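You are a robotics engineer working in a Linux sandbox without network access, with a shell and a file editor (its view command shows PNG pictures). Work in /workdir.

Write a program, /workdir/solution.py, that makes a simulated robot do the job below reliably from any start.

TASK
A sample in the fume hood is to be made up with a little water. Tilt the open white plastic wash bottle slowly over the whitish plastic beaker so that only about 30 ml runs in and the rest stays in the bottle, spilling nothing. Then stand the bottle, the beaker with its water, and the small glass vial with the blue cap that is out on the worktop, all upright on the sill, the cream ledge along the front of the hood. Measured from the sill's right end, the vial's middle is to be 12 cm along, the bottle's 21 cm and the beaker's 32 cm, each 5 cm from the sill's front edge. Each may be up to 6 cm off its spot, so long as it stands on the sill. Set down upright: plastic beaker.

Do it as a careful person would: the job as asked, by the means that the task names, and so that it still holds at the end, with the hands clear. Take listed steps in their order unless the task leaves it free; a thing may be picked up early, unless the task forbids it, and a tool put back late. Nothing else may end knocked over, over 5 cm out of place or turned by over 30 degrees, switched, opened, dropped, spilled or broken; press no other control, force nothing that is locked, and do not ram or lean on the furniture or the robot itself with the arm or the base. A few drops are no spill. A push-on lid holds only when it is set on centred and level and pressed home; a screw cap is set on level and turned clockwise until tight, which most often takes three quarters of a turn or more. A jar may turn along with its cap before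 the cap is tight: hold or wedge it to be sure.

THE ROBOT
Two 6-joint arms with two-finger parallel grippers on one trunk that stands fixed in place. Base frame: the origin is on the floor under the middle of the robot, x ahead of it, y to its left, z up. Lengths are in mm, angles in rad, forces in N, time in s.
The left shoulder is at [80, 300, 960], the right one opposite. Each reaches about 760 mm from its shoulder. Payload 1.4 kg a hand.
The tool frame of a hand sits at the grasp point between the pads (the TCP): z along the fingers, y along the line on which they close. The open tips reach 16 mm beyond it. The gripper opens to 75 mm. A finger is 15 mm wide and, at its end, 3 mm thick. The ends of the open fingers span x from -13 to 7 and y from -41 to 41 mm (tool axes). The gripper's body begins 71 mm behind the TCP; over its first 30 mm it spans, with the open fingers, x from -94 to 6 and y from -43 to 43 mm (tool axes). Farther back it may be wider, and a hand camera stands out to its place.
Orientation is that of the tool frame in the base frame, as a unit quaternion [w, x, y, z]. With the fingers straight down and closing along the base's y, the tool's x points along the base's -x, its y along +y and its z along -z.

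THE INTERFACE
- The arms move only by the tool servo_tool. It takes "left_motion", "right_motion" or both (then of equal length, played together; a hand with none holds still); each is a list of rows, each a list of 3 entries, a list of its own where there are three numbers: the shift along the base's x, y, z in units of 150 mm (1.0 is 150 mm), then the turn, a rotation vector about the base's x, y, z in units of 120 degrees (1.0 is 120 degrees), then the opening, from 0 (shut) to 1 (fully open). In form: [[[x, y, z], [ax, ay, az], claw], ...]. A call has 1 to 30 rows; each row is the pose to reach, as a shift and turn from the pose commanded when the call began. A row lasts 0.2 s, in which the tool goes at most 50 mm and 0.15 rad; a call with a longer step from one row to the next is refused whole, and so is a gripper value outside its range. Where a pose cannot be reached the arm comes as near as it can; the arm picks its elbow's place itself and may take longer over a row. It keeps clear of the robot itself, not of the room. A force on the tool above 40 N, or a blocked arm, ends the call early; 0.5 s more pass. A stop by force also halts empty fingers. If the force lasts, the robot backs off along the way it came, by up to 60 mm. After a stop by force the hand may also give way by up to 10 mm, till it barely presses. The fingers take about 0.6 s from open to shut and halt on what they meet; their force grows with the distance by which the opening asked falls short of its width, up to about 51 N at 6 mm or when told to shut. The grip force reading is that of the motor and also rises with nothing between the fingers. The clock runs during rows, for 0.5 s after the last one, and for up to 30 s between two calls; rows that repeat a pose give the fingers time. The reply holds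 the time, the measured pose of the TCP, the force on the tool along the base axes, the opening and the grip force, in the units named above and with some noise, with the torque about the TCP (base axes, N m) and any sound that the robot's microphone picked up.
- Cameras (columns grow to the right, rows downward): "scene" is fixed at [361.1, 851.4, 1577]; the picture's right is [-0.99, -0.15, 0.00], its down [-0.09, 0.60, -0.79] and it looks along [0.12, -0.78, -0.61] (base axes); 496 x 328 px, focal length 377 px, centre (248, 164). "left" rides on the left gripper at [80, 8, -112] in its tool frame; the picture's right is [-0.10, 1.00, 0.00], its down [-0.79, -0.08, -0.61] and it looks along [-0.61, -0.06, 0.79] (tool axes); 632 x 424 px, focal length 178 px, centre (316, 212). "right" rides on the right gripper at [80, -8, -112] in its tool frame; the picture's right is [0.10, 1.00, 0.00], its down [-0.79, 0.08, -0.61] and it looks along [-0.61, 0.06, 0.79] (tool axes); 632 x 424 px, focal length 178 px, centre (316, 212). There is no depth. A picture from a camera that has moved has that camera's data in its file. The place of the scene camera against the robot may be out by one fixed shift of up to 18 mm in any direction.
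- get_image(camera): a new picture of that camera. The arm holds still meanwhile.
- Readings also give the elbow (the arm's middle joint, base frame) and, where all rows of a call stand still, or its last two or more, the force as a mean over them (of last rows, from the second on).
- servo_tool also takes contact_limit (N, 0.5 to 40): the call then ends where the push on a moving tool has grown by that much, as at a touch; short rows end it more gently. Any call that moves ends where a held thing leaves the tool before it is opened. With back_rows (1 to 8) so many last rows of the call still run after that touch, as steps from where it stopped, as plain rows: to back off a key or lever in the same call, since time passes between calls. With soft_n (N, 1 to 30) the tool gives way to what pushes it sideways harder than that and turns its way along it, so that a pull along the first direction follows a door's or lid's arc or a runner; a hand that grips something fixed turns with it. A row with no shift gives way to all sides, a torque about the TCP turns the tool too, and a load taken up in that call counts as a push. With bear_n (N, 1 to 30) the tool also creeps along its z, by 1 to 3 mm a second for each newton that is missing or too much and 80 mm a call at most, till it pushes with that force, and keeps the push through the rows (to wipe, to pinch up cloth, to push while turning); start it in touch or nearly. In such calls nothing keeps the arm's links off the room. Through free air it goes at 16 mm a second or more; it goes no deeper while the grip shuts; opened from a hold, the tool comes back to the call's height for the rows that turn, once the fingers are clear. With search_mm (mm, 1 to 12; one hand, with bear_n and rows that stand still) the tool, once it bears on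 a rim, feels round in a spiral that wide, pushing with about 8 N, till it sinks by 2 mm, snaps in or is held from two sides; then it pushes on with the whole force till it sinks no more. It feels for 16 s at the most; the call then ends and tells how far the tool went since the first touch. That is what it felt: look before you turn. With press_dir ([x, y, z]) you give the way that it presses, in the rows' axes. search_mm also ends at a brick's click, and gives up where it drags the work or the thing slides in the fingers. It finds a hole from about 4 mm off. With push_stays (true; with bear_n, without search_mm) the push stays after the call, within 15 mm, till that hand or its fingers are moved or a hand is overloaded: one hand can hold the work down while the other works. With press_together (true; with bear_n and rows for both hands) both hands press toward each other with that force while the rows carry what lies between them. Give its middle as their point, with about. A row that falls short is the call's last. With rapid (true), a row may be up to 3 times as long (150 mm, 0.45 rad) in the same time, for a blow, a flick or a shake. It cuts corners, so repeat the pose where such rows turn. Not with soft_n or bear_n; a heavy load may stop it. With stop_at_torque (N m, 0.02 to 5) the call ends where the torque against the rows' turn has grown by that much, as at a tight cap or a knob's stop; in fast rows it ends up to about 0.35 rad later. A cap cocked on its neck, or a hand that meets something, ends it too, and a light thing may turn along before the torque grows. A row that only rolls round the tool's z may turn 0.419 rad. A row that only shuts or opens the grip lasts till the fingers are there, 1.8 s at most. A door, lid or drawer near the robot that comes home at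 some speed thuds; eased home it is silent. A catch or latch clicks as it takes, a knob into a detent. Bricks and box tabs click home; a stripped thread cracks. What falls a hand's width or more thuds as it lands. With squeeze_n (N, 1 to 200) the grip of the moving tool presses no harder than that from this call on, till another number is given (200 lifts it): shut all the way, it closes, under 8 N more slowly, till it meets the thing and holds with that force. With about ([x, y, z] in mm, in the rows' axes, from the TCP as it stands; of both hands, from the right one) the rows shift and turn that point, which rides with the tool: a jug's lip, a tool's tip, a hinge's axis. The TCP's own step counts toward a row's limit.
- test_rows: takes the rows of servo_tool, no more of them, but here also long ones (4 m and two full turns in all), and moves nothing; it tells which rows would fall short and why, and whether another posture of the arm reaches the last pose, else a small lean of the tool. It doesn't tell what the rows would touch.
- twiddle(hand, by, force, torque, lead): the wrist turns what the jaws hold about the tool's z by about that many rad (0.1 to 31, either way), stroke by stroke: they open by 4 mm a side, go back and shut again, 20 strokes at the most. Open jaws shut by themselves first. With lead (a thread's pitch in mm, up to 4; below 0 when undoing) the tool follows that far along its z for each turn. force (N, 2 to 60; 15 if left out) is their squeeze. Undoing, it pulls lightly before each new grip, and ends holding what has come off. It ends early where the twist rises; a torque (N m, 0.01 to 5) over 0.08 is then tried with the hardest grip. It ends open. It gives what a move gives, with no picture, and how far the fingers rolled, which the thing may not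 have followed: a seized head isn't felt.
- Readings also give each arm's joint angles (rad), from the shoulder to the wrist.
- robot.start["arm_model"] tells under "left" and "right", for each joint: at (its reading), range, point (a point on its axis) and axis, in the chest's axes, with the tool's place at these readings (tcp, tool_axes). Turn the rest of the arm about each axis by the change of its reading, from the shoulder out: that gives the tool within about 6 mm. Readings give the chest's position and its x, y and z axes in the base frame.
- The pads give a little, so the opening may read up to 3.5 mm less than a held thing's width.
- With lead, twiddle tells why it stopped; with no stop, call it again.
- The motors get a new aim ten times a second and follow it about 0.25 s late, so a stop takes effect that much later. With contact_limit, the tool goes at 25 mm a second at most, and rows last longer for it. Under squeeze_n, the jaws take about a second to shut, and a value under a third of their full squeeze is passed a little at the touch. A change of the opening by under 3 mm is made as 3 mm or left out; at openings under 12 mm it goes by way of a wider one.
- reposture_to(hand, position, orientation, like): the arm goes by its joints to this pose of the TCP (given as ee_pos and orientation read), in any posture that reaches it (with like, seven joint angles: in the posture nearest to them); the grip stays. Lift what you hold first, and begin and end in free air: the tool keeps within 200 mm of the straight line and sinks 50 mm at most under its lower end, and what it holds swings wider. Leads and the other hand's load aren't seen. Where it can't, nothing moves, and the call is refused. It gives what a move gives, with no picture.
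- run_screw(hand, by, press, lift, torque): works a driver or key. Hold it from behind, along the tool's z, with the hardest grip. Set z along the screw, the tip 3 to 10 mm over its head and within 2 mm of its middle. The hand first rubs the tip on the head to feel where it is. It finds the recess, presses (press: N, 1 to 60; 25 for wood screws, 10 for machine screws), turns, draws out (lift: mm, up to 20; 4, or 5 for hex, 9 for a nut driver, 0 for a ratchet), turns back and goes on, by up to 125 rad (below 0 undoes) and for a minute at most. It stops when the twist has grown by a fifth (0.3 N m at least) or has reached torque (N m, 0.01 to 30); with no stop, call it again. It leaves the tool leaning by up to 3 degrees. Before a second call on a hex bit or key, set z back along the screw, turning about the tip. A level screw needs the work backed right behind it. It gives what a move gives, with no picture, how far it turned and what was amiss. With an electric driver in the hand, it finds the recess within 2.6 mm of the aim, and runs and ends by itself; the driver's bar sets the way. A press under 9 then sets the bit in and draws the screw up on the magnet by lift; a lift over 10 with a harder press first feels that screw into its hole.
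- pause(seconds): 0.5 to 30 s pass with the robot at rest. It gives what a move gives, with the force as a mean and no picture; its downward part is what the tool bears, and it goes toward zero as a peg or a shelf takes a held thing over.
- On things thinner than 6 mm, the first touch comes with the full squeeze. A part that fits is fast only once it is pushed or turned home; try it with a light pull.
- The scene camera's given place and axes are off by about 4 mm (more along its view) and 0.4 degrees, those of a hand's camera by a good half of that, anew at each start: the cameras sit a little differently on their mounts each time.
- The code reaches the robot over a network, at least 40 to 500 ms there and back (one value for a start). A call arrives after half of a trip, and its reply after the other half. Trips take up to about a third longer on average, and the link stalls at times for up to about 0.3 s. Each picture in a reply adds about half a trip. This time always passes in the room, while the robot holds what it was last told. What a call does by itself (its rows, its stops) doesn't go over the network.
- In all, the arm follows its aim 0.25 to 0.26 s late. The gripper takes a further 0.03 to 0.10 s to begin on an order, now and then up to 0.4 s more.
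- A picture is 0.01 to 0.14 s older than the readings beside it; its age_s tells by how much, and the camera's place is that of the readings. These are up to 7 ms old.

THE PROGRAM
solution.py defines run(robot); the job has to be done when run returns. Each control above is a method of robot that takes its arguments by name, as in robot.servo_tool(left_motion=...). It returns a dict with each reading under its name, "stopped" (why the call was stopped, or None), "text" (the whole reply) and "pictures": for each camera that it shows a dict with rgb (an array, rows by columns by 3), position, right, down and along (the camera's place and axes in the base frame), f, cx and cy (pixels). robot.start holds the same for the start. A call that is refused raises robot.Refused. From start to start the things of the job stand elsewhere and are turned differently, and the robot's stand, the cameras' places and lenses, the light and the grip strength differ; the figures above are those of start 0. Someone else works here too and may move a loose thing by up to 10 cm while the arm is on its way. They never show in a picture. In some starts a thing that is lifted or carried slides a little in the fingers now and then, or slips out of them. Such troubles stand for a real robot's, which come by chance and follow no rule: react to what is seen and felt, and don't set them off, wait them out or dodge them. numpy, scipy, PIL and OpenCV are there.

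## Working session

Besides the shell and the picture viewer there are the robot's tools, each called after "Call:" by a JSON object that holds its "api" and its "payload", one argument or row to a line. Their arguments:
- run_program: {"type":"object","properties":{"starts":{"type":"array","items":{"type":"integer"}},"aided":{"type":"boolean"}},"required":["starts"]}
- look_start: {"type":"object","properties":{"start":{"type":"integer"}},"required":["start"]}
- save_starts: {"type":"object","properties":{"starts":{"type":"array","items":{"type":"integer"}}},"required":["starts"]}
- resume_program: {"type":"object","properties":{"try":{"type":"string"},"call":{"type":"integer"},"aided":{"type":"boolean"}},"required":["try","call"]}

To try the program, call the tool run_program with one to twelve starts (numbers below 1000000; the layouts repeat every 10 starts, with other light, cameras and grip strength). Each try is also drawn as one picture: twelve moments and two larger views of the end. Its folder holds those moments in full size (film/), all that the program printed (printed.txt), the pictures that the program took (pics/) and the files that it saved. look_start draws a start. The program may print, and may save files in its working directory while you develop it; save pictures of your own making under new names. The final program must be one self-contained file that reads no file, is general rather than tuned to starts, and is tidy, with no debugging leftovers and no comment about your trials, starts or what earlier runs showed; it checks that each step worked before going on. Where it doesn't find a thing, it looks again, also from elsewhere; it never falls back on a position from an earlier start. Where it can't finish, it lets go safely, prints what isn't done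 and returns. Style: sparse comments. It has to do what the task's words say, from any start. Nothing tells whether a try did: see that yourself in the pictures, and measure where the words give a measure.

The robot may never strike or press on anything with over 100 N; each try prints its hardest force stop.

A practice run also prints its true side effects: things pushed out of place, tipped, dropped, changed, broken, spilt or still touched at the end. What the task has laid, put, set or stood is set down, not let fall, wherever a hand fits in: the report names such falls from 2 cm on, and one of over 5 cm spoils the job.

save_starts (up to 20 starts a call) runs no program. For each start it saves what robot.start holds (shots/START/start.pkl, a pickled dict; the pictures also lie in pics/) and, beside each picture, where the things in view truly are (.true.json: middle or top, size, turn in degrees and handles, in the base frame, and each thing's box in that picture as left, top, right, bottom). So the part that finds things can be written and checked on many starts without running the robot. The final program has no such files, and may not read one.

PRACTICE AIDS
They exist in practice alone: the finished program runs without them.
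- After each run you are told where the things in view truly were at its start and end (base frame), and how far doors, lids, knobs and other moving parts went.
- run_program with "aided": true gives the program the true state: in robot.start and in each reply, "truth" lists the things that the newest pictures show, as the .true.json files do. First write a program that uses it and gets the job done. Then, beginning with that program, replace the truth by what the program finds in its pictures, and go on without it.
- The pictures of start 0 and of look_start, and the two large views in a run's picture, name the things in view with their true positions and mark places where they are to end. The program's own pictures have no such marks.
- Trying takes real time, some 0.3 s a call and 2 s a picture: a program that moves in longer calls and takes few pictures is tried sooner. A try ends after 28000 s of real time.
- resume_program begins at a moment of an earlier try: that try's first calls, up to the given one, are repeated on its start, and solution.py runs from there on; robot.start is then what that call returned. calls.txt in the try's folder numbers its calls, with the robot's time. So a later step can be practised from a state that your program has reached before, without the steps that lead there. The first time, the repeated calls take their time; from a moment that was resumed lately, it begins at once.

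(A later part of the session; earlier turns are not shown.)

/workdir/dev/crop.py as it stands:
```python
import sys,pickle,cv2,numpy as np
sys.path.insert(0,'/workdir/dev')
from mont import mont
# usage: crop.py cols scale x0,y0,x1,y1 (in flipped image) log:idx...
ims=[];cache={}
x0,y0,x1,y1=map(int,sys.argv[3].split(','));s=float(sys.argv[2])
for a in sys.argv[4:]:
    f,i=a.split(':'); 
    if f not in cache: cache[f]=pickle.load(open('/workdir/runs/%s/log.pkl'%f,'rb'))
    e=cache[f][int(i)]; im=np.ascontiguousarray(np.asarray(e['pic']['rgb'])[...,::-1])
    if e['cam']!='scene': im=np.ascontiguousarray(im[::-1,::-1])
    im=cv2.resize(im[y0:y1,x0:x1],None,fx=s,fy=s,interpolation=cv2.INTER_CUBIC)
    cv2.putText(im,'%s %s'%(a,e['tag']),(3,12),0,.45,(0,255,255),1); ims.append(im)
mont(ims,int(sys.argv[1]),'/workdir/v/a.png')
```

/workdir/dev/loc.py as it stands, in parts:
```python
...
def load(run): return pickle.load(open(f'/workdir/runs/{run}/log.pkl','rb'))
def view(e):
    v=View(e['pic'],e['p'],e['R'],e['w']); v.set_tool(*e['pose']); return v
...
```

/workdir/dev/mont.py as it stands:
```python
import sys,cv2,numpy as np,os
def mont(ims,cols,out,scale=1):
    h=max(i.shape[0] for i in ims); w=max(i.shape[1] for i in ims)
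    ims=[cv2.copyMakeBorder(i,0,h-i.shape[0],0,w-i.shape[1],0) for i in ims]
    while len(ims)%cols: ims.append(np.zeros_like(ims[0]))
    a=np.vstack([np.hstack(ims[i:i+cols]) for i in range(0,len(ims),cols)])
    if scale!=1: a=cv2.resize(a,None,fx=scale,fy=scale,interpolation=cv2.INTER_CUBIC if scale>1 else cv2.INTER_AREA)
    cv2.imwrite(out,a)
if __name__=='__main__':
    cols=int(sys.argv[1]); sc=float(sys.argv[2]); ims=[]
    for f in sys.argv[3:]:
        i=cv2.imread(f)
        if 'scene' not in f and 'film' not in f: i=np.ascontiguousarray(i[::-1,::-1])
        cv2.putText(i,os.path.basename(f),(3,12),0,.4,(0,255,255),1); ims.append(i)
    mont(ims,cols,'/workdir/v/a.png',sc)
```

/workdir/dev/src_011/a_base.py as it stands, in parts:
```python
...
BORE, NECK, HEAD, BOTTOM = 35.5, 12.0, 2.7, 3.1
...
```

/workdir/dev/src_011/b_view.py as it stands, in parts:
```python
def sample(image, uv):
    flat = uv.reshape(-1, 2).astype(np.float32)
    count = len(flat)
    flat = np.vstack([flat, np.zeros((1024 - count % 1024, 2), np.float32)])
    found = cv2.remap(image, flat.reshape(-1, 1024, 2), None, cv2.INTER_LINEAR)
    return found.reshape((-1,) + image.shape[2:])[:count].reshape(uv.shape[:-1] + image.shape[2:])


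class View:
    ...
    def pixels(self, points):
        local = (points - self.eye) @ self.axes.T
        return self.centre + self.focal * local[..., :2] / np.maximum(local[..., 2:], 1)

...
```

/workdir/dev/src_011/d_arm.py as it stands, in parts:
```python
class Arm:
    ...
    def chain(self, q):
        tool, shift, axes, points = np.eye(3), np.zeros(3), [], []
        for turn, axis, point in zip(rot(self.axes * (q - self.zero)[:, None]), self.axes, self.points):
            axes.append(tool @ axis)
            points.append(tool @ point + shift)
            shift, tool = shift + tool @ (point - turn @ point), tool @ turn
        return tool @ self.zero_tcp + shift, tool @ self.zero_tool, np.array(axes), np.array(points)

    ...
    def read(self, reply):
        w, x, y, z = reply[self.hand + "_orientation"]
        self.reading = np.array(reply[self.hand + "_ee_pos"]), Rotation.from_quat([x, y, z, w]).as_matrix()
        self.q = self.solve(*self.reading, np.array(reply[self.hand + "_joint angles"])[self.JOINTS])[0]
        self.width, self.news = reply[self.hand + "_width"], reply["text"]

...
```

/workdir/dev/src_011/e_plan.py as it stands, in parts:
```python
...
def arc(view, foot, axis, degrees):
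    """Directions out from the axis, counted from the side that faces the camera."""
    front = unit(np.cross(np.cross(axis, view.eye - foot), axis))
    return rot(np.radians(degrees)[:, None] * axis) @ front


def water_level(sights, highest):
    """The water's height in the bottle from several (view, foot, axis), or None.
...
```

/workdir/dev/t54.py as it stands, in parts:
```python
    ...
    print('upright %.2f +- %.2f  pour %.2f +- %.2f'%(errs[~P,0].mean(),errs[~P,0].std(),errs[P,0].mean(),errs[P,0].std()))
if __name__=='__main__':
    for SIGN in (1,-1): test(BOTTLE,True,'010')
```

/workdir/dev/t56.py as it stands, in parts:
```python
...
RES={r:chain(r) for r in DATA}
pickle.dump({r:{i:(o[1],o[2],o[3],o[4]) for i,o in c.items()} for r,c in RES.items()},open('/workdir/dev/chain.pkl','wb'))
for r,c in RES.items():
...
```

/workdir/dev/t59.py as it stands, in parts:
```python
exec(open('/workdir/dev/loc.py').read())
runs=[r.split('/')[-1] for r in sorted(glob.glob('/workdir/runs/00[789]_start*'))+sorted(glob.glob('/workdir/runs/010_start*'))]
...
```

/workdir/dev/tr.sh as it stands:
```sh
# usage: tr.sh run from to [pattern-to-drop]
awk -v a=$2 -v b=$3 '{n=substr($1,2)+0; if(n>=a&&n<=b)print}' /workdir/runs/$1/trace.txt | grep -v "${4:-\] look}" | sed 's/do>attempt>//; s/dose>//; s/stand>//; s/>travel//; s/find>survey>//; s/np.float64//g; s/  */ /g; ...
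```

Call:
{"api": "run_program", "payload": {
  "starts": [34,35,36,37,38,39],
  "aided": true
}}

```text
start 34: the program ran to its end; ended at 257 s after 125 calls; force stops 0; side effects: none; picture: runs/011_start34/film.png
truly, at the start (base frame, mm): wash bottle middle [598.0, -154.0, 960.0], turned -90.0 degrees; plastic beaker middle [587.0, 36.0, 946.0], turned -90.0 degrees; hood sill top [514.0, 150.0, 918.0], turned -90.0 degrees; sample vial middle [670.0, -140.0, 936.0], turned -90.0 degrees; pink sill note middle [498.0, 371.0, 917.0], turned -90.0 degrees; steel cannula middle [506.0, 425.0, 923.0], turned -83.0 degrees; mantle socket switch middle [441.0, -310.0, 959.0], turned to 3.4 degrees (shut -8.0, open 8.0); mantle plug middle [439.0, -343.0, 944.0], turned -90.0 degrees; mantle minus key middle [585.0, 352.0, 922.0], slid to -0.0 (shut 0.0, open 2.0); mantle plus key middle [585.0, 352.0, 935.0], slid to -0.0 (shut 0.0, open 2.0); stirrer knob middle [581.0, 448.0, 919.0], turned to 120.0 degrees (shut 0.0, open 240.0); desiccator tube middle [552.0, -213.0, 848.0]; water feed hose middle [635.0, 186.0, 997.0]; blue retort stand middle [678.0, 215.0, 1166.0], turned -90.0 degrees; mantle cord middle [517.0, -18.0, 850.0]; heating mantle middle [695.0, 397.0, 976.0], turned -90.0 degrees
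truly, at the end (base frame, mm): wash bottle middle [507.0, -57.0, 981.0], turned -91.0 degrees; plastic beaker middle [519.0, 30.0, 965.0], turned -142.0 degrees; hood sill top [514.0, 150.0, 918.0], turned -90.0 degrees; sample vial middle [505.0, -142.0, 958.0], turned -89.0 degrees; blue cap middle [505.0, -142.0, 991.0], turned -89.0 degrees; nitrogen knob middle [415.0, -328.0, 1177.0], turned to 0.0 degrees (shut 0.0, open 180.0); mantle socket switch middle [441.0, -310.0, 959.0], turned to -2.3 degrees (shut -8.0, open 8.0); pink sill note middle [498.0, 371.0, 917.0], turned -90.0 degrees; steel cannula middle [506.0, 425.0, 923.0], turned -83.0 degrees; mantle plug middle [439.0, -343.0, 944.0], turned -90.0 degrees; water feed hose middle [635.0, 186.0, 997.0]; mantle cord middle [517.0, -18.0, 850.0]; desiccator tube middle [552.0, -213.0, 848.0]; stirrer knob middle [581.0, 448.0, 919.0], turned to 120.0 degrees (shut 0.0, open 240.0); blue retort stand middle [678.0, 215.0, 1166.0], turned -90.0 degrees; red marker middle [647.0, -45.0, 903.0], turned -92.0 degrees
truly, parts that move: mantle socket switch turns from -8 (shut) to 8 (open) degrees: 3.4 at the start, -8.3 to 9.5 on the way, -2.3 at the end; mantle minus key slides from 0 (shut) to 2 (open) mm: -0 at the start, -0 to -0 on the way, -0 at the end; mantle plus key slides from 0 (shut) to 2 (open) mm: -0 at the start, -0 to -0 on the way, -0 at the end; stirrer knob turns from 0 (shut) to 240 (open) degrees: 120 at the start, 120 to 120 on the way, 120 at the end; nitrogen knob turns from 0 (shut) to 180 (open) degrees: 0 at the start, 0 to 0 on the way, 0 at the end; desiccator stopcock turns from 0 (shut) to 90 (open) degrees: 0 at the start, 0 to 0 on the way, 0 at the end; side clamp screw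 turns from 0 (shut) to 180 (open) degrees: 0 at the start, 0 to 0 on the way, 0 at the end; side clamp slides from -143 (shut) to 352 (open) mm: -0 at the start, -0 to -0 on the way, -0 at the end
v 83.2 t 99.1 v 55.0 Done, with about 28 ml in the beaker.

start 35: the program ran to its end; ended at 313 s after 155 calls; force stops 0; side effects: none; picture: runs/011_start35/film.png
truly, at the start (base frame, mm): wash bottle middle [548.0, -104.0, 960.0], turned -90.0 degrees; plastic beaker middle [537.0, 86.0, 946.0], turned -90.0 degrees; hood sill top [464.0, 200.0, 918.0], turned -90.0 degrees; sample vial middle [620.0, -90.0, 936.0], turned -90.0 degrees; pink sill note middle [448.0, 421.0, 917.0], turned -90.0 degrees; steel cannula middle [456.0, 475.0, 923.0], turned -83.0 degrees; mantle plug middle [389.0, -293.0, 944.0], turned -90.0 degrees; mantle socket switch middle [391.0, -260.0, 959.0], turned to 1.9 degrees (shut -8.0, open 8.0); nitrogen knob middle [365.0, -278.0, 1177.0], turned to 0.0 degrees (shut 0.0, open 180.0); water feed hose middle [585.0, 236.0, 997.0]; stirrer knob middle [531.0, 498.0, 919.0], turned to 120.0 degrees (shut 0.0, open 240.0); blue retort stand middle [628.0, 265.0, 1166.0], turned -90.0 degrees; rubber septum middle [646.0, 412.0, 1066.0], turned -90.0 degrees; large joint clip middle [637.0, 447.0, 1069.0], turned -90.0 degrees; mantle cord middle [467.0, 32.0, 850.0]; foil collar middle [645.0, 447.0, 1045.0], turned -90.0 degrees
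truly, at the end (base frame, mm): wash bottle middle [457.0, -10.0, 981.0], turned -90.0 degrees; plastic beaker middle [471.0, 73.0, 965.0], turned -138.0 degrees; hood sill top [464.0, 200.0, 918.0], turned -90.0 degrees; sample vial middle [458.0, -93.0, 958.0], turned -77.0 degrees; blue cap middle [458.0, -93.0, 991.0], turned -77.0 degrees; nitrogen knob middle [365.0, -278.0, 1177.0], turned to 0.0 degrees (shut 0.0, open 180.0); mantle socket switch middle [391.0, -260.0, 959.0], turned to -2.8 degrees (shut -8.0, open 8.0); pink sill note middle [448.0, 421.0, 917.0], turned -90.0 degrees; steel cannula middle [456.0, 475.0, 923.0], turned -83.0 degrees; mantle plug middle [389.0, -293.0, 944.0], turned -90.0 degrees; water feed hose middle [585.0, 236.0, 997.0]; mantle cord middle [467.0, 32.0, 850.0]; desiccator tube middle [502.0, -163.0, 848.0]; blue retort stand middle [628.0, 265.0, 1166.0], turned -90.0 degrees; stirrer knob middle [531.0, 498.0, 919.0], turned to 120.0 degrees (shut 0.0, open 240.0); red marker middle [597.0, 5.0, 903.0], turned -92.0 degrees
truly, parts that move: mantle socket switch turns from -8 (shut) to 8 (open) degrees: 1.9 at the start, -12.2 to 11.4 on the way, -2.8 at the end; nitrogen knob turns from 0 (shut) to 180 (open) degrees: 0 at the start, 0 to 0 on the way, 0 at the end; stirrer knob turns from 0 (shut) to 240 (open) degrees: 120 at the start, 120 to 120 on the way, 120 at the end; mantle plus key slides from 0 (shut) to 2 (open) mm: -0 at the start, -0 to -0 on the way, -0 at the end; desiccator stopcock turns from 0 (shut) to 90 (open) degrees: 0 at the start, 0 to 0 on the way, 0 at the end; side clamp screw turns from 0 (shut) to 180 (open) degrees: 0 at the start, 0 to 0 on the way, 0 at the end; side clamp slides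 from -143 (shut) to 352 (open) mm: -0 at the start, -0 to -0 on the way, -0 at the end; mantle minus key slides from 0 (shut) to 2 (open) mm: -0 at the start, -0 to -0 on the way, -0 at the end
v 74.3 t 100.3 v 46.1 stand: the beaker doesn't stand right
Done, with about 28 ml in the beaker.

start 36: the program ran to its end; ended at 279 s after 125 calls; force stops 0; side effects: none; picture: runs/011_start36/film.png
truly, at the start (base frame, mm): wash bottle middle [548.0, -154.0, 960.0], turned -90.0 degrees; plastic beaker middle [537.0, 36.0, 946.0], turned -90.0 degrees; hood sill top [464.0, 150.0, 918.0], turned -90.0 degrees; sample vial middle [620.0, -140.0, 936.0], turned -90.0 degrees; pink sill note middle [448.0, 371.0, 917.0], turned -90.0 degrees; steel cannula middle [456.0, 425.0, 923.0], turned -83.0 degrees; mantle socket switch middle [391.0, -310.0, 959.0], turned to 1.5 degrees (shut -8.0, open 8.0); nitrogen knob middle [365.0, -328.0, 1177.0], turned to 0.0 degrees (shut 0.0, open 180.0); stirrer knob middle [531.0, 448.0, 919.0], turned to 120.0 degrees (shut 0.0, open 240.0); water feed hose middle [585.0, 186.0, 997.0]; large joint clip middle [637.0, 397.0, 1069.0], turned -90.0 degrees; rubber septum middle [646.0, 362.0, 1066.0], turned -90.0 degrees; blue retort stand middle [628.0, 215.0, 1166.0], turned -90.0 degrees; foil collar middle [645.0, 397.0, 1045.0], turned -90.0 degrees; three-neck flask middle [645.0, 397.0, 1011.0], turned -90.0 degrees; small joint clip middle [639.0, 432.0, 1064.0], turned -90.0 degrees
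truly, at the end (base frame, mm): wash bottle middle [457.0, -63.0, 981.0], turned -89.0 degrees; plastic beaker middle [463.0, 25.0, 965.0], turned -118.0 degrees; hood sill top [464.0, 150.0, 918.0], turned -90.0 degrees; sample vial middle [457.0, -142.0, 958.0], turned -86.0 degrees; blue cap middle [457.0, -142.0, 991.0], turned -86.0 degrees; nitrogen knob middle [365.0, -328.0, 1177.0], turned to 0.0 degrees (shut 0.0, open 180.0); mantle socket switch middle [391.0, -310.0, 959.0], turned to 3.7 degrees (shut -8.0, open 8.0); pink sill note middle [448.0, 371.0, 917.0], turned -90.0 degrees; steel cannula middle [456.0, 425.0, 923.0], turned -83.0 degrees; mantle plug middle [389.0, -343.0, 944.0], turned -90.0 degrees; water feed hose middle [585.0, 186.0, 997.0]; mantle cord middle [467.0, -18.0, 850.0]; desiccator tube middle [502.0, -213.0, 848.0]; blue retort stand middle [628.0, 215.0, 1166.0], turned -90.0 degrees; stirrer knob middle [531.0, 448.0, 919.0], turned to 120.0 degrees (shut 0.0, open 240.0); rubber septum middle [646.0, 362.0, 1066.0], turned -90.0 degrees
truly, parts that move: mantle socket switch turns from -8 (shut) to 8 (open) degrees: 1.5 at the start, -12.6 to 11 on the way, 3.7 at the end; nitrogen knob turns from 0 (shut) to 180 (open) degrees: 0 at the start, 0 to 0 on the way, 0 at the end; stirrer knob turns from 0 (shut) to 240 (open) degrees: 120 at the start, 120 to 120 on the way, 120 at the end; hood light switch turns from -8 (shut) to 8 (open) degrees: 8 at the start, 8 to 8 on the way, 8 at the end; mantle plus key slides from 0 (shut) to 2 (open) mm: -0 at the start, -0 to -0 on the way, -0 at the end; desiccator stopcock turns from 0 (shut) to 90 (open) degrees: 0 at the start, 0 to 0 on the way, 0 at the end; mantle minus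 key slides from 0 (shut) to 2 (open) mm: -0 at the start, -0 to -0 on the way, -0 at the end; side clamp screw turns from 0 (shut) to 180 (open) degrees: 0 at the start, 0 to 0 on the way, 0 at the end
v 68.9 t 101.1 v 41.7 Done, with about 27 ml in the beaker.

start 37: the program ran to its end; ended at 326 s after 138 calls; force stops 0; side effects: none; picture: runs/011_start37/film.png
truly, at the start (base frame, mm): wash bottle middle [598.0, -154.0, 960.0], turned -90.0 degrees; plastic beaker middle [587.0, 36.0, 946.0], turned -90.0 degrees; hood sill top [514.0, 150.0, 918.0], turned -90.0 degrees; sample vial middle [670.0, -140.0, 936.0], turned -90.0 degrees; steel cannula middle [506.0, 425.0, 923.0], turned -83.0 degrees; mantle socket switch middle [441.0, -310.0, 959.0], turned to -0.1 degrees (shut -8.0, open 8.0); mantle plug middle [439.0, -343.0, 944.0], turned -90.0 degrees; mantle minus key middle [585.0, 352.0, 922.0], slid to -0.0 (shut 0.0, open 2.0); stirrer knob middle [581.0, 448.0, 919.0], turned to 120.0 degrees (shut 0.0, open 240.0); desiccator tube middle [552.0, -213.0, 848.0]; water feed hose middle [635.0, 186.0, 997.0]; blue retort stand middle [678.0, 215.0, 1166.0], turned -90.0 degrees; mantle cord middle [517.0, -18.0, 850.0]; nitrogen knob middle [415.0, -328.0, 1177.0], turned to 0.0 degrees (shut 0.0, open 180.0); heating mantle middle [695.0, 397.0, 976.0], turned -90.0 degrees; three-neck flask middle [695.0, 397.0, 1011.0], turned -90.0 degrees
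truly, at the end (base frame, mm): wash bottle middle [505.0, -58.0, 981.0], turned -88.0 degrees; plastic beaker middle [516.0, 28.0, 965.0], turned -133.0 degrees; hood sill top [514.0, 150.0, 918.0], turned -90.0 degrees; sample vial middle [507.0, -145.0, 958.0], turned -90.0 degrees; blue cap middle [507.0, -145.0, 991.0], turned -90.0 degrees; nitrogen knob middle [415.0, -328.0, 1177.0], turned to 0.0 degrees (shut 0.0, open 180.0); mantle socket switch middle [441.0, -310.0, 959.0], turned to 4.2 degrees (shut -8.0, open 8.0); pink sill note middle [498.0, 371.0, 917.0], turned -90.0 degrees; steel cannula middle [506.0, 425.0, 923.0], turned -83.0 degrees; mantle plug middle [439.0, -343.0, 944.0], turned -90.0 degrees; water feed hose middle [635.0, 186.0, 997.0]; mantle cord middle [517.0, -18.0, 850.0]; desiccator tube middle [552.0, -213.0, 848.0]; stirrer knob middle [581.0, 448.0, 919.0], turned to 120.0 degrees (shut 0.0, open 240.0); blue retort stand middle [678.0, 215.0, 1166.0], turned -90.0 degrees; red marker middle [647.0, -45.0, 903.0], turned -92.0 degrees
truly, parts that move: mantle socket switch turns from -8 (shut) to 8 (open) degrees: -0.1 at the start, -13.2 to 11.7 on the way, 4.2 at the end; mantle minus key slides from 0 (shut) to 2 (open) mm: -0 at the start, -0 to -0 on the way, -0 at the end; stirrer knob turns from 0 (shut) to 240 (open) degrees: 120 at the start, 120 to 120 on the way, 120 at the end; nitrogen knob turns from 0 (shut) to 180 (open) degrees: 0 at the start, 0 to 0 on the way, 0 at the end; hood light switch turns from -8 (shut) to 8 (open) degrees: 8 at the start, 8 to 8 on the way, 8 at the end; desiccator stopcock turns from 0 (shut) to 90 (open) degrees: 0 at the start, 0 to 0 on the way, 0 at the end; mantle plus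 key slides from 0 (shut) to 2 (open) mm: -0 at the start, -0 to -0 on the way, -0 at the end; side clamp screw turns from 0 (shut) to 180 (open) degrees: 0 at the start, 0 to 0 on the way, 0 at the end
dose: the water in the bottle can't be seen
v 62.2 t 102.2 v 32.7 Done, with about 30 ml in the beaker.

start 38: the program ran to its end; ended at 317 s after 156 calls; force stops 0; side effects: none; picture: runs/011_start38/film.png
truly, at the start (base frame, mm): wash bottle middle [548.0, -154.0, 960.0], turned -90.0 degrees; plastic beaker middle [537.0, 36.0, 946.0], turned -90.0 degrees; hood sill top [464.0, 150.0, 918.0], turned -90.0 degrees; sample vial middle [620.0, -140.0, 936.0], turned -90.0 degrees; pink sill note middle [448.0, 371.0, 917.0], turned -90.0 degrees; mantle plug middle [389.0, -343.0, 944.0], turned -90.0 degrees; steel cannula middle [456.0, 425.0, 923.0], turned -83.0 degrees; mantle socket switch middle [391.0, -310.0, 959.0], turned to 0.5 degrees (shut -8.0, open 8.0); nitrogen knob middle [365.0, -328.0, 1177.0], turned to 0.0 degrees (shut 0.0, open 180.0); stirrer knob middle [531.0, 448.0, 919.0], turned to 120.0 degrees (shut 0.0, open 240.0); water feed hose middle [585.0, 186.0, 997.0]; large joint clip middle [637.0, 397.0, 1069.0], turned -90.0 degrees; rubber septum middle [646.0, 362.0, 1066.0], turned -90.0 degrees; blue retort stand middle [628.0, 215.0, 1166.0], turned -90.0 degrees; foil collar middle [645.0, 397.0, 1045.0], turned -90.0 degrees; three-neck flask middle [645.0, 397.0, 1011.0], turned -90.0 degrees
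truly, at the end (base frame, mm): wash bottle middle [456.0, -60.0, 981.0], turned -87.0 degrees; plastic beaker middle [468.0, 20.0, 965.0], turned -141.0 degrees; hood sill top [464.0, 150.0, 918.0], turned -90.0 degrees; sample vial middle [456.0, -140.0, 958.0], turned -85.0 degrees; blue cap middle [456.0, -140.0, 991.0], turned -85.0 degrees; nitrogen knob middle [365.0, -328.0, 1177.0], turned to 0.0 degrees (shut 0.0, open 180.0); mantle socket switch middle [391.0, -310.0, 959.0], turned to -9.6 degrees (shut -8.0, open 8.0); pink sill note middle [448.0, 371.0, 917.0], turned -90.0 degrees; steel cannula middle [456.0, 425.0, 923.0], turned -83.0 degrees; mantle plug middle [389.0, -343.0, 944.0], turned -90.0 degrees; water feed hose middle [585.0, 186.0, 997.0]; mantle cord middle [467.0, -18.0, 850.0]; desiccator tube middle [502.0, -213.0, 848.0]; blue retort stand middle [628.0, 215.0, 1166.0], turned -90.0 degrees; stirrer knob middle [531.0, 448.0, 919.0], turned to 120.0 degrees (shut 0.0, open 240.0); rubber septum middle [646.0, 362.0, 1066.0], turned -90.0 degrees
truly, parts that move: mantle socket switch turns from -8 (shut) to 8 (open) degrees: 0.5 at the start, -9.9 to 12.3 on the way, -9.6 at the end; nitrogen knob turns from 0 (shut) to 180 (open) degrees: 0 at the start, 0 to 0 on the way, 0 at the end; stirrer knob turns from 0 (shut) to 240 (open) degrees: 120 at the start, 120 to 120 on the way, 120 at the end; mantle plus key slides from 0 (shut) to 2 (open) mm: -0 at the start, -0 to -0 on the way, -0 at the end; side clamp screw turns from 0 (shut) to 180 (open) degrees: 0 at the start, 0 to 0 on the way, 0 at the end; side clamp slides from -143 (shut) to 352 (open) mm: -0 at the start, -0 to -0 on the way, -0 at the end; mantle minus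 key slides from 0 (shut) to 2 (open) mm: -0 at the start, -0 to -0 on the way, -0 at the end; mantle heat key slides from 0 (shut) to 2 (open) mm: -0 at the start, -0 to -0 on the way, -0 at the end
v 72.0 t 100.7 v 44.7 stand: the beaker doesn't stand right
Done, with about 27 ml in the beaker.

start 39: the program ran to its end; ended at 264 s after 125 calls; force stops 0; side effects: none; picture: runs/011_start39/film.png
truly, at the start (base frame, mm): wash bottle middle [598.0, -154.0, 960.0], turned -90.0 degrees; plastic beaker middle [587.0, 36.0, 946.0], turned -90.0 degrees; hood sill top [514.0, 150.0, 918.0], turned -90.0 degrees; sample vial middle [670.0, -140.0, 936.0], turned -90.0 degrees; steel cannula middle [506.0, 425.0, 923.0], turned -83.0 degrees; mantle socket switch middle [441.0, -310.0, 959.0], turned to 2.5 degrees (shut -8.0, open 8.0); mantle plug middle [439.0, -343.0, 944.0], turned -90.0 degrees; stirrer knob middle [581.0, 448.0, 919.0], turned to 120.0 degrees (shut 0.0, open 240.0); desiccator tube middle [552.0, -213.0, 848.0]; water feed hose middle [635.0, 186.0, 997.0]; blue retort stand middle [678.0, 215.0, 1166.0], turned -90.0 degrees; mantle cord middle [517.0, -18.0, 850.0]; nitrogen knob middle [415.0, -328.0, 1177.0], turned to 0.0 degrees (shut 0.0, open 180.0); heating mantle middle [695.0, 397.0, 976.0], turned -90.0 degrees; three-neck flask middle [695.0, 397.0, 1011.0], turned -90.0 degrees; foil collar middle [695.0, 397.0, 1045.0], turned -90.0 degrees
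truly, at the end (base frame, mm): wash bottle middle [507.0, -66.0, 981.0], turned -85.0 degrees; plastic beaker middle [515.0, 25.0, 965.0], turned -123.0 degrees; hood sill top [514.0, 150.0, 918.0], turned -90.0 degrees; sample vial middle [505.0, -142.0, 958.0], turned -86.0 degrees; blue cap middle [505.0, -142.0, 991.0], turned -86.0 degrees; nitrogen knob middle [415.0, -328.0, 1177.0], turned to 0.0 degrees (shut 0.0, open 180.0); mantle socket switch middle [441.0, -310.0, 959.0], turned to -0.5 degrees (shut -8.0, open 8.0); pink sill note middle [498.0, 371.0, 917.0], turned -90.0 degrees; steel cannula middle [506.0, 425.0, 923.0], turned -83.0 degrees; mantle plug middle [439.0, -343.0, 944.0], turned -90.0 degrees; water feed hose middle [635.0, 186.0, 997.0]; mantle cord middle [517.0, -18.0, 850.0]; desiccator tube middle [552.0, -213.0, 848.0]; blue retort stand middle [678.0, 215.0, 1166.0], turned -90.0 degrees; stirrer knob middle [581.0, 448.0, 919.0], turned to 120.0 degrees (shut 0.0, open 240.0); red marker middle [647.0, -45.0, 903.0], turned -92.0 degrees
truly, parts that move: mantle socket switch turns from -8 (shut) to 8 (open) degrees: 2.5 at the start, -9.5 to 9.1 on the way, -0.5 at the end; stirrer knob turns from 0 (shut) to 240 (open) degrees: 120 at the start, 120 to 120 on the way, 120 at the end; nitrogen knob turns from 0 (shut) to 180 (open) degrees: 0 at the start, 0 to 0 on the way, 0 at the end; hood light switch turns from -8 (shut) to 8 (open) degrees: 8 at the start, 8 to 8 on the way, 8 at the end; desiccator stopcock turns from 0 (shut) to 90 (open) degrees: 0 at the start, 0 to 0 on the way, 0 at the end; side clamp screw turns from 0 (shut) to 180 (open) degrees: 0 at the start, 0 to 0 on the way, 0 at the end; mantle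 plus key slides from 0 (shut) to 2 (open) mm: -0 at the start, -0 to -0 on the way, -0 at the end; mantle minus key slides from 0 (shut) to 2 (open) mm: -0 at the start, -0 to -0 on the way, -0 at the end
v 84.4 t 98.9 v 54.7 Done, with about 30 ml in the beaker.
```

```bash
cd /workdir; cp -r src dev/src_011; for s in 35 38; do echo == $s; grep -n -B4 -A6 "TROUBLE" runs/011_start$s/trace.txt | sed 's/  */ /g' | cut -c1-190; done; echo; grep "level" runs/011_start*/trace.txt
```

```text
== 35
129-[94 196s] move left put_down>release 14 to [ 42.6 316.8 81.6] miss [ 1.4 0. -2.4] [-0. -0.1 -0.1] bias [ 0 3 -5 1 -3 -3] w 74.4
130-[95 198s] move left put_down>release 8 to [ 17.7 360.7 114. ] miss [ 0.5 -0.1 0.1] [ 0. -0.4 -0.3] bias [ 1 3 -6 2 -1 2] w 74.4
131-[96 198s] look 33 left n 4 tcp [ 18.6 360. 114.4] jump [ 0.4 -0.6 0.3] [-0. -0. -0.]
132-[96 198s] near beaker [ 60.5 289.5 -1.8] tilt 4.6 score 0.77 tool [ 2.8 2.5 104.4] pitch 27.9 roll 1.0 | mid [ 63. 287. 44.] true [ 65. 280. 47.] 0
133:[98 202s] TROUBLE the beaker doesn't stand right
134-[99 205s] move left survey>park 11 to [-60. 490. 150.] miss [ 1.1 -0.7 2.7] [-0.4 -0.4 -0.1] bias [ 2 2 -1 2 5 1] w 74.4
135-[100 205s] look 34 left pick>survey n 4 tcp [-58. 489.2 152.9] jump [ 0.9 -0.1 0.2] [-0.1 -0.1 -0.1]
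136-[100 205s] all wash bottle [ 61.6 183.8 -2.9] tilt 0.1 score 0.82 tool [-146.1 -194.7 234.6] pitch 49.3 roll -0.3 | mid [ 61. 184. 61.] true [ 52. 200. 63.] 0
137-[100 205s] all beaker [ 33.7 224.3 1.8] tilt 13.5 score 0.66 tool [-112.5 -181.8 222.6] pitch 37.5 roll -6.8 | mid [ 39. 215. 47.] true [ 65. 280. 47.] 0
138-[100 205s] all vial [ 50. 120. 0.] tilt 0.0 score 0.00 tool [-161. -254.7 254.4] pitch 49.3 roll -0.2 | mid [ 50. 120. 40.] true [215. 120. 18.] 0
139-[101 209s] move left survey>park 5 to [-25. 420. 162.] miss [ 2. -0.4 -2.9] [ 0.1 0.2 -0. ] bias [ 2 -2 -4 7 4 2] w 74.4
== 38
132-[96 199s] move left put_down>release 14 to [ 40. 308.1 85.9] miss [ 0.4 -0.6 -1.5] [ 0.1 0.3 -0.2] bias [ 2 2 -3 -2 1 -2] w 74.7
133-[97 201s] move left put_down>release 8 to [ 12.5 350.7 118. ] miss [ 0. -1. -0.] [ 0.2 0.1 -0.1] bias [ 0 0 0 -5 -1 -2] w 74.7
134-[98 201s] look 34 left n 3 tcp [ 12.6 349.9 118.1] jump [0. 0.1 0.2] [-0. -0. -0.]
135-[98 201s] near beaker [ 58.9 284.4 -2.7] tilt 5.0 score 0.75 tool [ 7.4 4.1 105.7] pitch 27.5 roll -1.1 | mid [ 61. 281. 43.] true [ 63. 284. 47.] 0
136:[100 205s] TROUBLE the beaker doesn't stand right
137-[101 208s] move left survey>park 10 to [-60. 490. 150.] miss [ 0.6 -0.9 2.2] [-0. -0.4 0.3] bias [-3 1 3 -3 -5 -7] w 74.7
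138-[102 208s] look 35 left pick>survey n 4 tcp [-58.7 489. 152.6] jump [ 0.7 -0.2 0.3] [-0.1 -0.2 -0. ]
139-[102 208s] all wash bottle [ 59.5 181.9 -3.8] tilt 0.1 score 0.75 tool [-145.7 -199.5 232.2] pitch 49.6 roll 0.1 | mid [ 59. 182. 60.] true [ 51. 200. 63.] 0
140-[102 208s] all beaker [ 33.1 221.1 1. ] tilt 13.9 score 0.65 tool [-113.9 -187.1 222. ] pitch 37.5 roll -6.9 | mid [ 38. 211. 46.] true [ 63. 284. 47.] 0
141-[102 208s] all vial [ 50. 120. 0.] tilt 0.0 score 0.00 tool [-161.8 -257.1 251.3] pitch 49.5 roll 0.2 | mid [ 50. 120. 40.] true [215. 120. 18.] 0
142-[103 213s] move left survey>park 5 to [-25. 420. 162.] miss [ 0.1 -0.7 -2.2] [-0. 0.3 -0.4] bias [-3 -1 0 -1 -1 -4] w 74.7

runs/011_start34/trace.txt:[29 52s] level 24.109092843969606 [24.5 24.2 23.9]
runs/011_start34/trace.txt:[59 125s] level 16.996098600847965 [16.3 16.3 17.3]
runs/011_start35/trace.txt:[29 53s] level 21.876134567468878 [22.1 22.1 21.7]
runs/011_start35/trace.txt:[59 129s] level 14.745790822132522 [14.7 14.8 14.7]
runs/011_start36/trace.txt:[29 57s] level 20.513577083527434 [20.5 20.5 20.7]
runs/011_start36/trace.txt:[59 136s] level 13.64291576076527 [13.6 13.7 13.7]
runs/011_start37/trace.txt:[31 65s] level None [21.2 18.7 16.8]
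runs/011_start37/trace.txt:[42 84s] level 18.819106093542366 [18.3 19.1 17. ]
runs/011_start37/trace.txt:[72 169s] level 11.34744914577171 [11.4 11.4 11.3]
runs/011_start38/trace.txt:[31 56s] level 21.28939562585723 [21.3 21.4 21.2]
runs/011_start38/trace.txt:[61 131s] level 14.385813818822387 [14.9 14.3 15. ]
runs/011_start39/trace.txt:[29 54s] level 24.416180839321697 [24.3 24.5 24.5]
runs/011_start39/trace.txt:[59 129s] level 16.920379727533383 [17.4 16.9 17.5]
```

```bash
cd /workdir; sh dev/tr.sh 011_start37 14 73 | grep -v "  all\|move" | cut -c1-170;  sh dev/tr.sh 011_start35 100 130 | grep -v "all vial" | cut -c1-170; cd dev; grep "look.*volume" ../runs/011_start37/trace.txt | cut -c1-40
```

```text
[15 32s] near bottle [141.8 113.5 -23.2] tilt 0.4 score 0.69 tool [-0.7 0.3 44.9] pitch 24.4 roll -0.2 | mid [141. 113. 40.] true [143. 106. 42.] 0
[17 38s] near bottle [145.7 112.9 -24.4] tilt 0.9 score 0.81 tool [0.6 -0.5 4.9] pitch 24.5 roll -0.4 | mid [145. 112. 39.] true [146. 108. 42.] 0
[18 40s] grip right 72.0 31.2
[21 45s] hand bottle [144.2 112. 13.9] tilt 0.3 score 0.76 tool [0.4 0.1 4.5] pitch 24.5 roll -0.2 | mid [145. 112. 77.] true [146. 108. 78.] 1
[25 54s] hand bottle [112.2 170.6 89.9] tilt 0.5 score 0.73 tool [0.3 0.4 5.3] pitch 25.3 roll -0.3 | mid [113. 171. 153.] true [116. 165. 154.] 2
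[28 60s] hand bottle [110.6 156.7 99. ] tilt 3.6 score 0.76 tool [-1.9 0.3 5.5] pitch 23.7 roll -0.3 | mid [114. 158. 162.] true [116. 154. 162.] 4
[31 65s] hand bottle [108.7 143.7 88.5] tilt 0.3 score 0.77 tool [-1.8 0.3 5.6] pitch 23.6 roll -0.3 | mid [109. 144. 152.] true [111. 140. 151.] 0
[31 65s] level None [21.2 18.7 16.8]
[33 70s] TROUBLE the water in the bottle can't be seen
[36 74s] hand bottle [109.6 168.7 94. ] tilt 0.9 score 0.77 tool [-1.9 0.1 5.7] pitch 23.6 roll -0.2 | mid [111. 169. 157.] true [113. 163. 157.] 1
[39 79s] hand bottle [110. 157.6 93.9] tilt 2.5 score 0.76 tool [-1.9 0.4 5.7] pitch 23.7 roll -0.2 | mid [113. 158. 157.] true [114. 155. 157.] 3
[42 84s] hand bottle [108.6 143.6 87.7] tilt 0.5 score 0.77 tool [-2.1 0.2 5.3] pitch 23.5 roll -0.2 | mid [109. 144. 151.] true [111. 140. 150.] 1
[42 84s] level 18.819106093542366 [18.3 19.1 17. ]
[42 84s] volume 62.2 poured 0.0
[44 88s] all beaker [137.6 282.2 -20.2] tilt 9.1 score 0.80 tool [-138.1 -54.3 266.8] pitch 56.5 roll 6.6 | mid [136. 289. 25.] true [132. 296. 28.] 7
[44 88s] all vial [212.6 115.6 -24. ] tilt 0.5 score 0.37 tool [-262.8 -162.2 364.1] pitch 50.0 roll 0.6 | mid [213. 116. 16.] true [215. 120. 18.] 0
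[44 88s] plan 115.0 26 [137.1 290.9 135.6] [85.1 102.3] 0.0s
[46 93s] hand bottle [114.4 187.6 92.3] tilt 0.7 score 0.70 tool [-1.9 0.3 5.9] pitch 23.3 roll -0.2 | mid [114. 187. 156.] true [116. 180. 156.] 1
[46 93s] near beaker [129.5 297.7 -17. ] tilt 6.3 score 0.89 tool [89.9 100.4 111.7] pitch 21.3 roll 6.0 | mid [128. 303. 29.] true [132. 296. 28.] 7
[46 93s] plan 115.0 26 [129.8 302.1 139.4] [85.1 102.3] 0.0s
[50 108s] hand bottle [185.6 187.1 139.6] tilt 84.0 score 0.76 tool [-1.4 -0.4 4.8] pitch 23.2 roll -0.4 | mid [159. 244. 146.] true [164. 239. 146.] 85
[53 116s] hand bottle [184.5 185.6 147.7] tilt 93.1 score 0.70 tool [-1.3 -0.3 4.8] pitch 22.8 roll -0.3 | mid [158. 243. 144.] true [163. 238. 143.] 93
[55 119s] near beaker [139.5 282.2 -21.1] tilt 8.9 score 0.69 tool [-139. -53.9 268.1] pitch 56.5 roll 6.4 | mid [138. 289. 24.] true [132. 296. 28.] 7
[60 136s] hand bottle [185.5 188.3 170.5] tilt 102.2 score 0.72 tool [-1.3 -0.2 5.3] pitch 23.6 roll -0.2 | mid [159. 244. 157.] true [162. 239. 156.] 103
[63 154s] tipped 102.2 [93.1 102.3]
[66 159s] hand bottle [111. 170.1 96.8] tilt 0.7 score 0.75 tool [-1.8 0.3 5.5] pitch 23.6 roll -0.3 | mid [112. 170. 160.] true [112. 167. 159.] 1
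[69 164s] hand bottle [110.6 157.8 94.3] tilt 2.2 score 0.76 tool [-2.1 0.3 5.4] pitch 23.8 roll -0.3 | mid [113. 158. 158.] true [113. 157. 156.] 3
[72 169s] hand bottle [109.2 145. 89.4] tilt 1.3 score 0.76 tool [-1.3 0.1 4.2] pitch 24.7 roll -0.5 | mid [108. 144. 153.] true [108. 143. 151.] 1
[72 169s] level 11.34744914577171 [11.4 11.4 11.3]
[72 169s] volume 32.7 poured 29.6
[72 169s] spot bottle [50. 205. 0.]
[100 205s] all bottle [61.6 183.8 -2.9] tilt 0.1 score 0.82 tool [-146.1 -194.7 234.6] pitch 49.3 roll -0.3 | mid [61. 184. 61.] true [52. 200. 63.] 0
[100 205s] all beaker [33.7 224.3 1.8] tilt 13.5 score 0.66 tool [-112.5 -181.8 222.6] pitch 37.5 roll -6.8 | mid [39. 215. 47.] true [65. 280. 47.] 0
[101 209s] move left survey>park 5 to [-25. 420. 162.] miss [2. -0.4 -2.9] [0.1 0.2 -0. ] bias [2 -2 -4 7 4 2] w 74.4
[102 209s] all bottle [50.7 203.8 1.4] tilt 0.8 score 0.62 tool [-73.1 -164.9 162.7] pitch 52.5 roll -0.6 | mid [50. 203. 65.] true [52. 200. 63.] 0
[102 209s] all beaker [62.5 282.6 1.2] tilt 0.8 score 0.81 tool [-45.4 -87. 161.7] pitch 52.5 roll 0.8 | mid [62. 283. 47.] true [65. 280. 47.] 0
[103 216s] move left pick 13 to [20.9 355.9 114.1] miss [-1.9 0.8 -2.4] [0.5 0.5 0.3] bias [1 0 -6 3 -2 1] w 74.4
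[104 216s] near beaker [61.6 286.7 -2.8] tilt 4.9 score 0.75 tool [-1.8 2.9 103.9] pitch 29.1 roll 0.1 | mid [64. 284. 43.] true [65. 280. 47.] 0
[105 219s] move left pick 6 to [38.7 328.4 93.2] miss [0.6 -0.4 3. ] [-0.4 -0.3 -0.1] bias [2 1 -4 4 2 0] w 74.4
[106 219s] near beaker [61.8 284.2 -0.6] tilt 1.8 score 0.82 tool [1.7 -2.3 64.2] pitch 33.8 roll -0.4 | mid [63. 283. 45.] true [65. 280. 47.] 0
[107 221s] move left pick 5 to [44.5 314.3 83.7] miss [-0.9 0.3 -0.3] [0.1 0.2 0. ] bias [2 2 -4 1 2 0] w 74.4
[108 221s] near beaker [62.6 283. 1.9] tilt 2.7 score 0.82 tool [-0.9 1. 41.6] pitch 38.7 roll 0.3 | mid [62. 285. 48.] true [65. 280. 47.] 0
[109 225s] move left pick 14 to [60.8 287. 61. ] miss [-3.7 1.2 -5.6] [0.7 1.1 -0.1] bias [2 2 -4 1 2 0] w 74.4
[110 225s] near beaker [61.5 285.2 1.1] tilt 0.5 score 0.72 tool [-6.3 2.3 2.1] pitch 35.3 roll -0.7 | mid [62. 285. 47.] true [65. 280. 47.] 0
[111 228s] grip left 63.6 15.8
[112 230s] move left pick 5 to [59.2 287. 59.7] miss [0.8 -0. 0.5] [0.1 0.1 0.2] bias [2 2 -4 1 2 0] w 63.6
[113 232s] move left pick 4 to [59.2 287. 77.6] miss [0.3 -0.7 -0.2] [0. 0.1 -0. ] bias [2 -1 -2 -1 2 0] w 63.6
[114 232s] hand beaker [60.7 284.6 20.8] tilt 1.0 score 0.69 tool [-2.1 0.9 0.2] pitch 35.9 roll -0.1 | mid [61. 285. 67.] true [64. 279. 67.] 0
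[114 232s] spot beaker [59. 290. 0.]
[115 234s] move left put_down 3 to [57.5 290.7 78.4] miss [0.5 -1. -1.2] [0.1 -0. -0.1] bias [0 -3 -1 1 0 1] w 63.6
[116 234s] hand beaker [59.8 289.7 20.8] tilt 0.6 score 0.61 tool [-2.2 1. 0.2] pitch 35.7 roll -0.5 | mid [60. 289. 67.] true [63. 283. 67.] 1
[117 237s] move left put_down 5 to [57.4 290.6 64.3] miss [-1.1 -0.1 1. ] [-0.1 0. -0.1] bias [0 -1 -2 0 2 1] w 63.6
[118 237s] hand beaker [57.9 289. 9.1] tilt 0.5 score 0.63 tool [-2.4 0.8 0.3] pitch 36.1 roll -0.3 | mid [58. 289. 55.] true [61. 281. 55.] 1
[119 241s] move left put_down 12 to [57.4 291. 53.3] miss [2.3 0.3 3.6] [-0.3 -0.7 0.1] bias [0 -1 -2 0 2 1] w 63.6
[120 241s] hand beaker [61.9 290.4 0.8] tilt 0.5 score 0.62 tool [-2.6 0.9 0.3] pitch 35.6 roll -0.3 | mid [62. 290. 47.] true [65. 282. 47.] 1
[121 243s] move left put_down>release 3 to [59.7 291.2 56.8] miss [0.9 -0.5 -0.3] [-0.2 -0.4 -0. ] bias [0 -1 -2 0 2 1] w 63.6
[122 244s] grip left 74.8 0.0
[123 248s] move left put_down>release 15 to [42.3 318.3 76.7] miss [0.8 0.3 -1.5] [0.3 -0. 0.1] bias [0 -1 -2 0 2 1] w 74.8
[124 251s] move left put_down>release 8 to [14.9 358.6 111.7] miss [0.5 0.8 0.6] [0.2 -0.3 0.1] bias [0 1 -2 1 -1 2] w 74.8
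[125 251s] near beaker [63.4 289.5 -1.2] tilt 2.5 score 0.73 tool [-4.9 -0.1 103. ] pitch 33.2 roll 1.0 | mid [65. 288. 45.] true [66. 283. 47.] 0
[126 254s] move left park 10 to [-60. 490. 150.] miss [-0.6 -0.6 -0.2] [-0.1 -0.2 -0.2] bias [1 4 -6 3 2 3] w 74.8
[127 254s] all bottle [53. 202.2 1.5] tilt 0.9 score 0.66 tool [5.2 59.7 119.2] pitch 52.8 roll 0.4 | mid [52. 202. 65.] true [52. 200. 63.] 0
[127 254s] all beaker [63. 280.9 2.3] tilt 0.6 score 0.70 tool [-5.9 134.9 147.7] pitch 52.4 roll 0.6 | mid [63. 281. 48.] true [66. 283. 47.] 0
[128 262s] move right pick 11 to [132.3 118.7 109.7] miss [-1.7 -1.4 -3.7] [-0.2 0.8 -0.2] bias [1 -1 -2 -5 1 0] w 47.2
[129 263s] move right pick 3 to [132.3 118.7 89.7] miss [0.7 -0.2 1.5] [-0.1 -0. 0.1] bias [1 -2 2 -8 1 2] w 47.2
[130 263s] near vial [217.3 122.9 -22. ] tilt 0.7 score 0.65 tool [1. 0.9 97.1] pitch 27.4 roll 0.2 | mid [218. 123. 18.] true [215. 120. 18.] 0
[25 54s] look 9 right volume n 0 tcp [10
[28 60s] look 10 right volume n 0 tcp [1
[31 65s] look 11 right volume n 1 tcp [1
[36 74s] look 12 right volume n 0 tcp [1
[39 79s] look 13 right volume n 0 tcp [1
[42 84s] look 14 right volume n 1 tcp [1
[66 159s] look 21 right volume n 0 tcp [
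[69 164s] look 22 right volume n 0 tcp [
[72 169s] look 23 right volume n 0 tcp [
```

```bash
cd /workdir/dev; python3 crop.py 3 4 255,225,385,345 011_start37:9 011_start37:10 011_start37:11 011_start37:12 011_start37:13 011_start37:14
```

```text
(no output)
```

View /workdir/v/a.png

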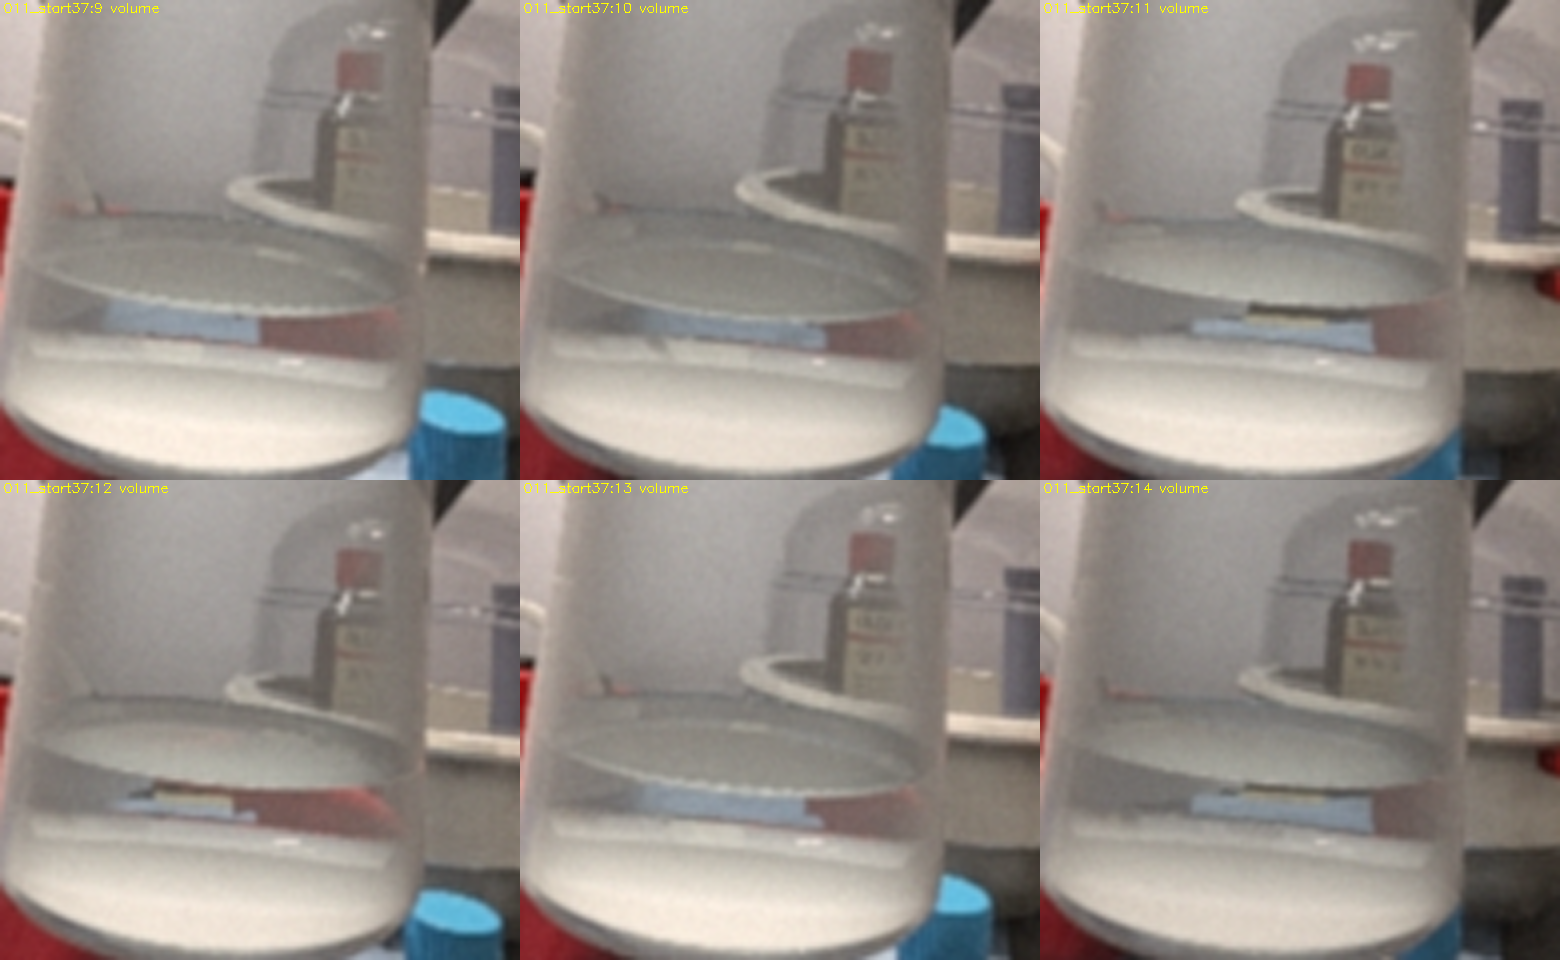

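```bash
cd /workdir; cat > dev/t60.py <<'EOF'
exec(open('/workdir/dev/loc.py').read())
runs=[r.split('/')[-1] for r in sorted(glob.glob('/workdir/runs/01[01]_start*'))]
CH=pickle.load(open('/workdir/dev/chain.pkl','rb'))
SETS=[]
for r in runs:
    L=load(r); S=[]
    for i,e in enumerate(L):
        if e['tag']=='volume' and e['fits']:
            f=CH[r][i][:2] if r in CH else e['fits'][0][1:3]
            S.append((view(e),*f))
            if len(S)==3: SETS.append((r,i,S)); S=[]
levels=np.arange(BOTTOM+3,36,0.1)
def step(view,foot,axis,middle):
    out=BORE*arc(view,foot,axis,middle+np.arange(-55,56,2))
    edge=foot+out+(levels[:,None]-out[:,2]/axis[2])[...,None]*axis
    green=np.log(sample(view.smooth,view.pixels(edge))[...,1]+10)
    return np.tanh(-225*gaussian_filter1d(green,9,axis=0,order=1))
if __name__=='__main__':
  ims=[]
  for r,i,S in SETS:
    im=np.full((130,330,3),255,np.uint8)
    for k,s in enumerate(S):
        far=step(*s,180).mean(1); near=step(*s,0)
        for y,c in ((far,(0,0,220)),(np.abs(near).mean(1),(200,0,0)),(near.mean(1),(0,160,0))):
            cv2.polylines(im,[np.c_[np.arange(len(levels)),35+k*40-y*22].astype(np.int32)],False,c)
    l=water_level(S,36)
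    if l: cv2.line(im,(int((l-levels[0])*10),0),(int((l-levels[0])*10),130),(0,0,0))
    cv2.putText(im,'%s %d'%(r,i),(200,10),0,.35,(0,0,0)); ims.append(im)
  mont(ims,4,'/workdir/v/a.png')
EOF
python3 dev/t60.py
```

```text
(no output)
```

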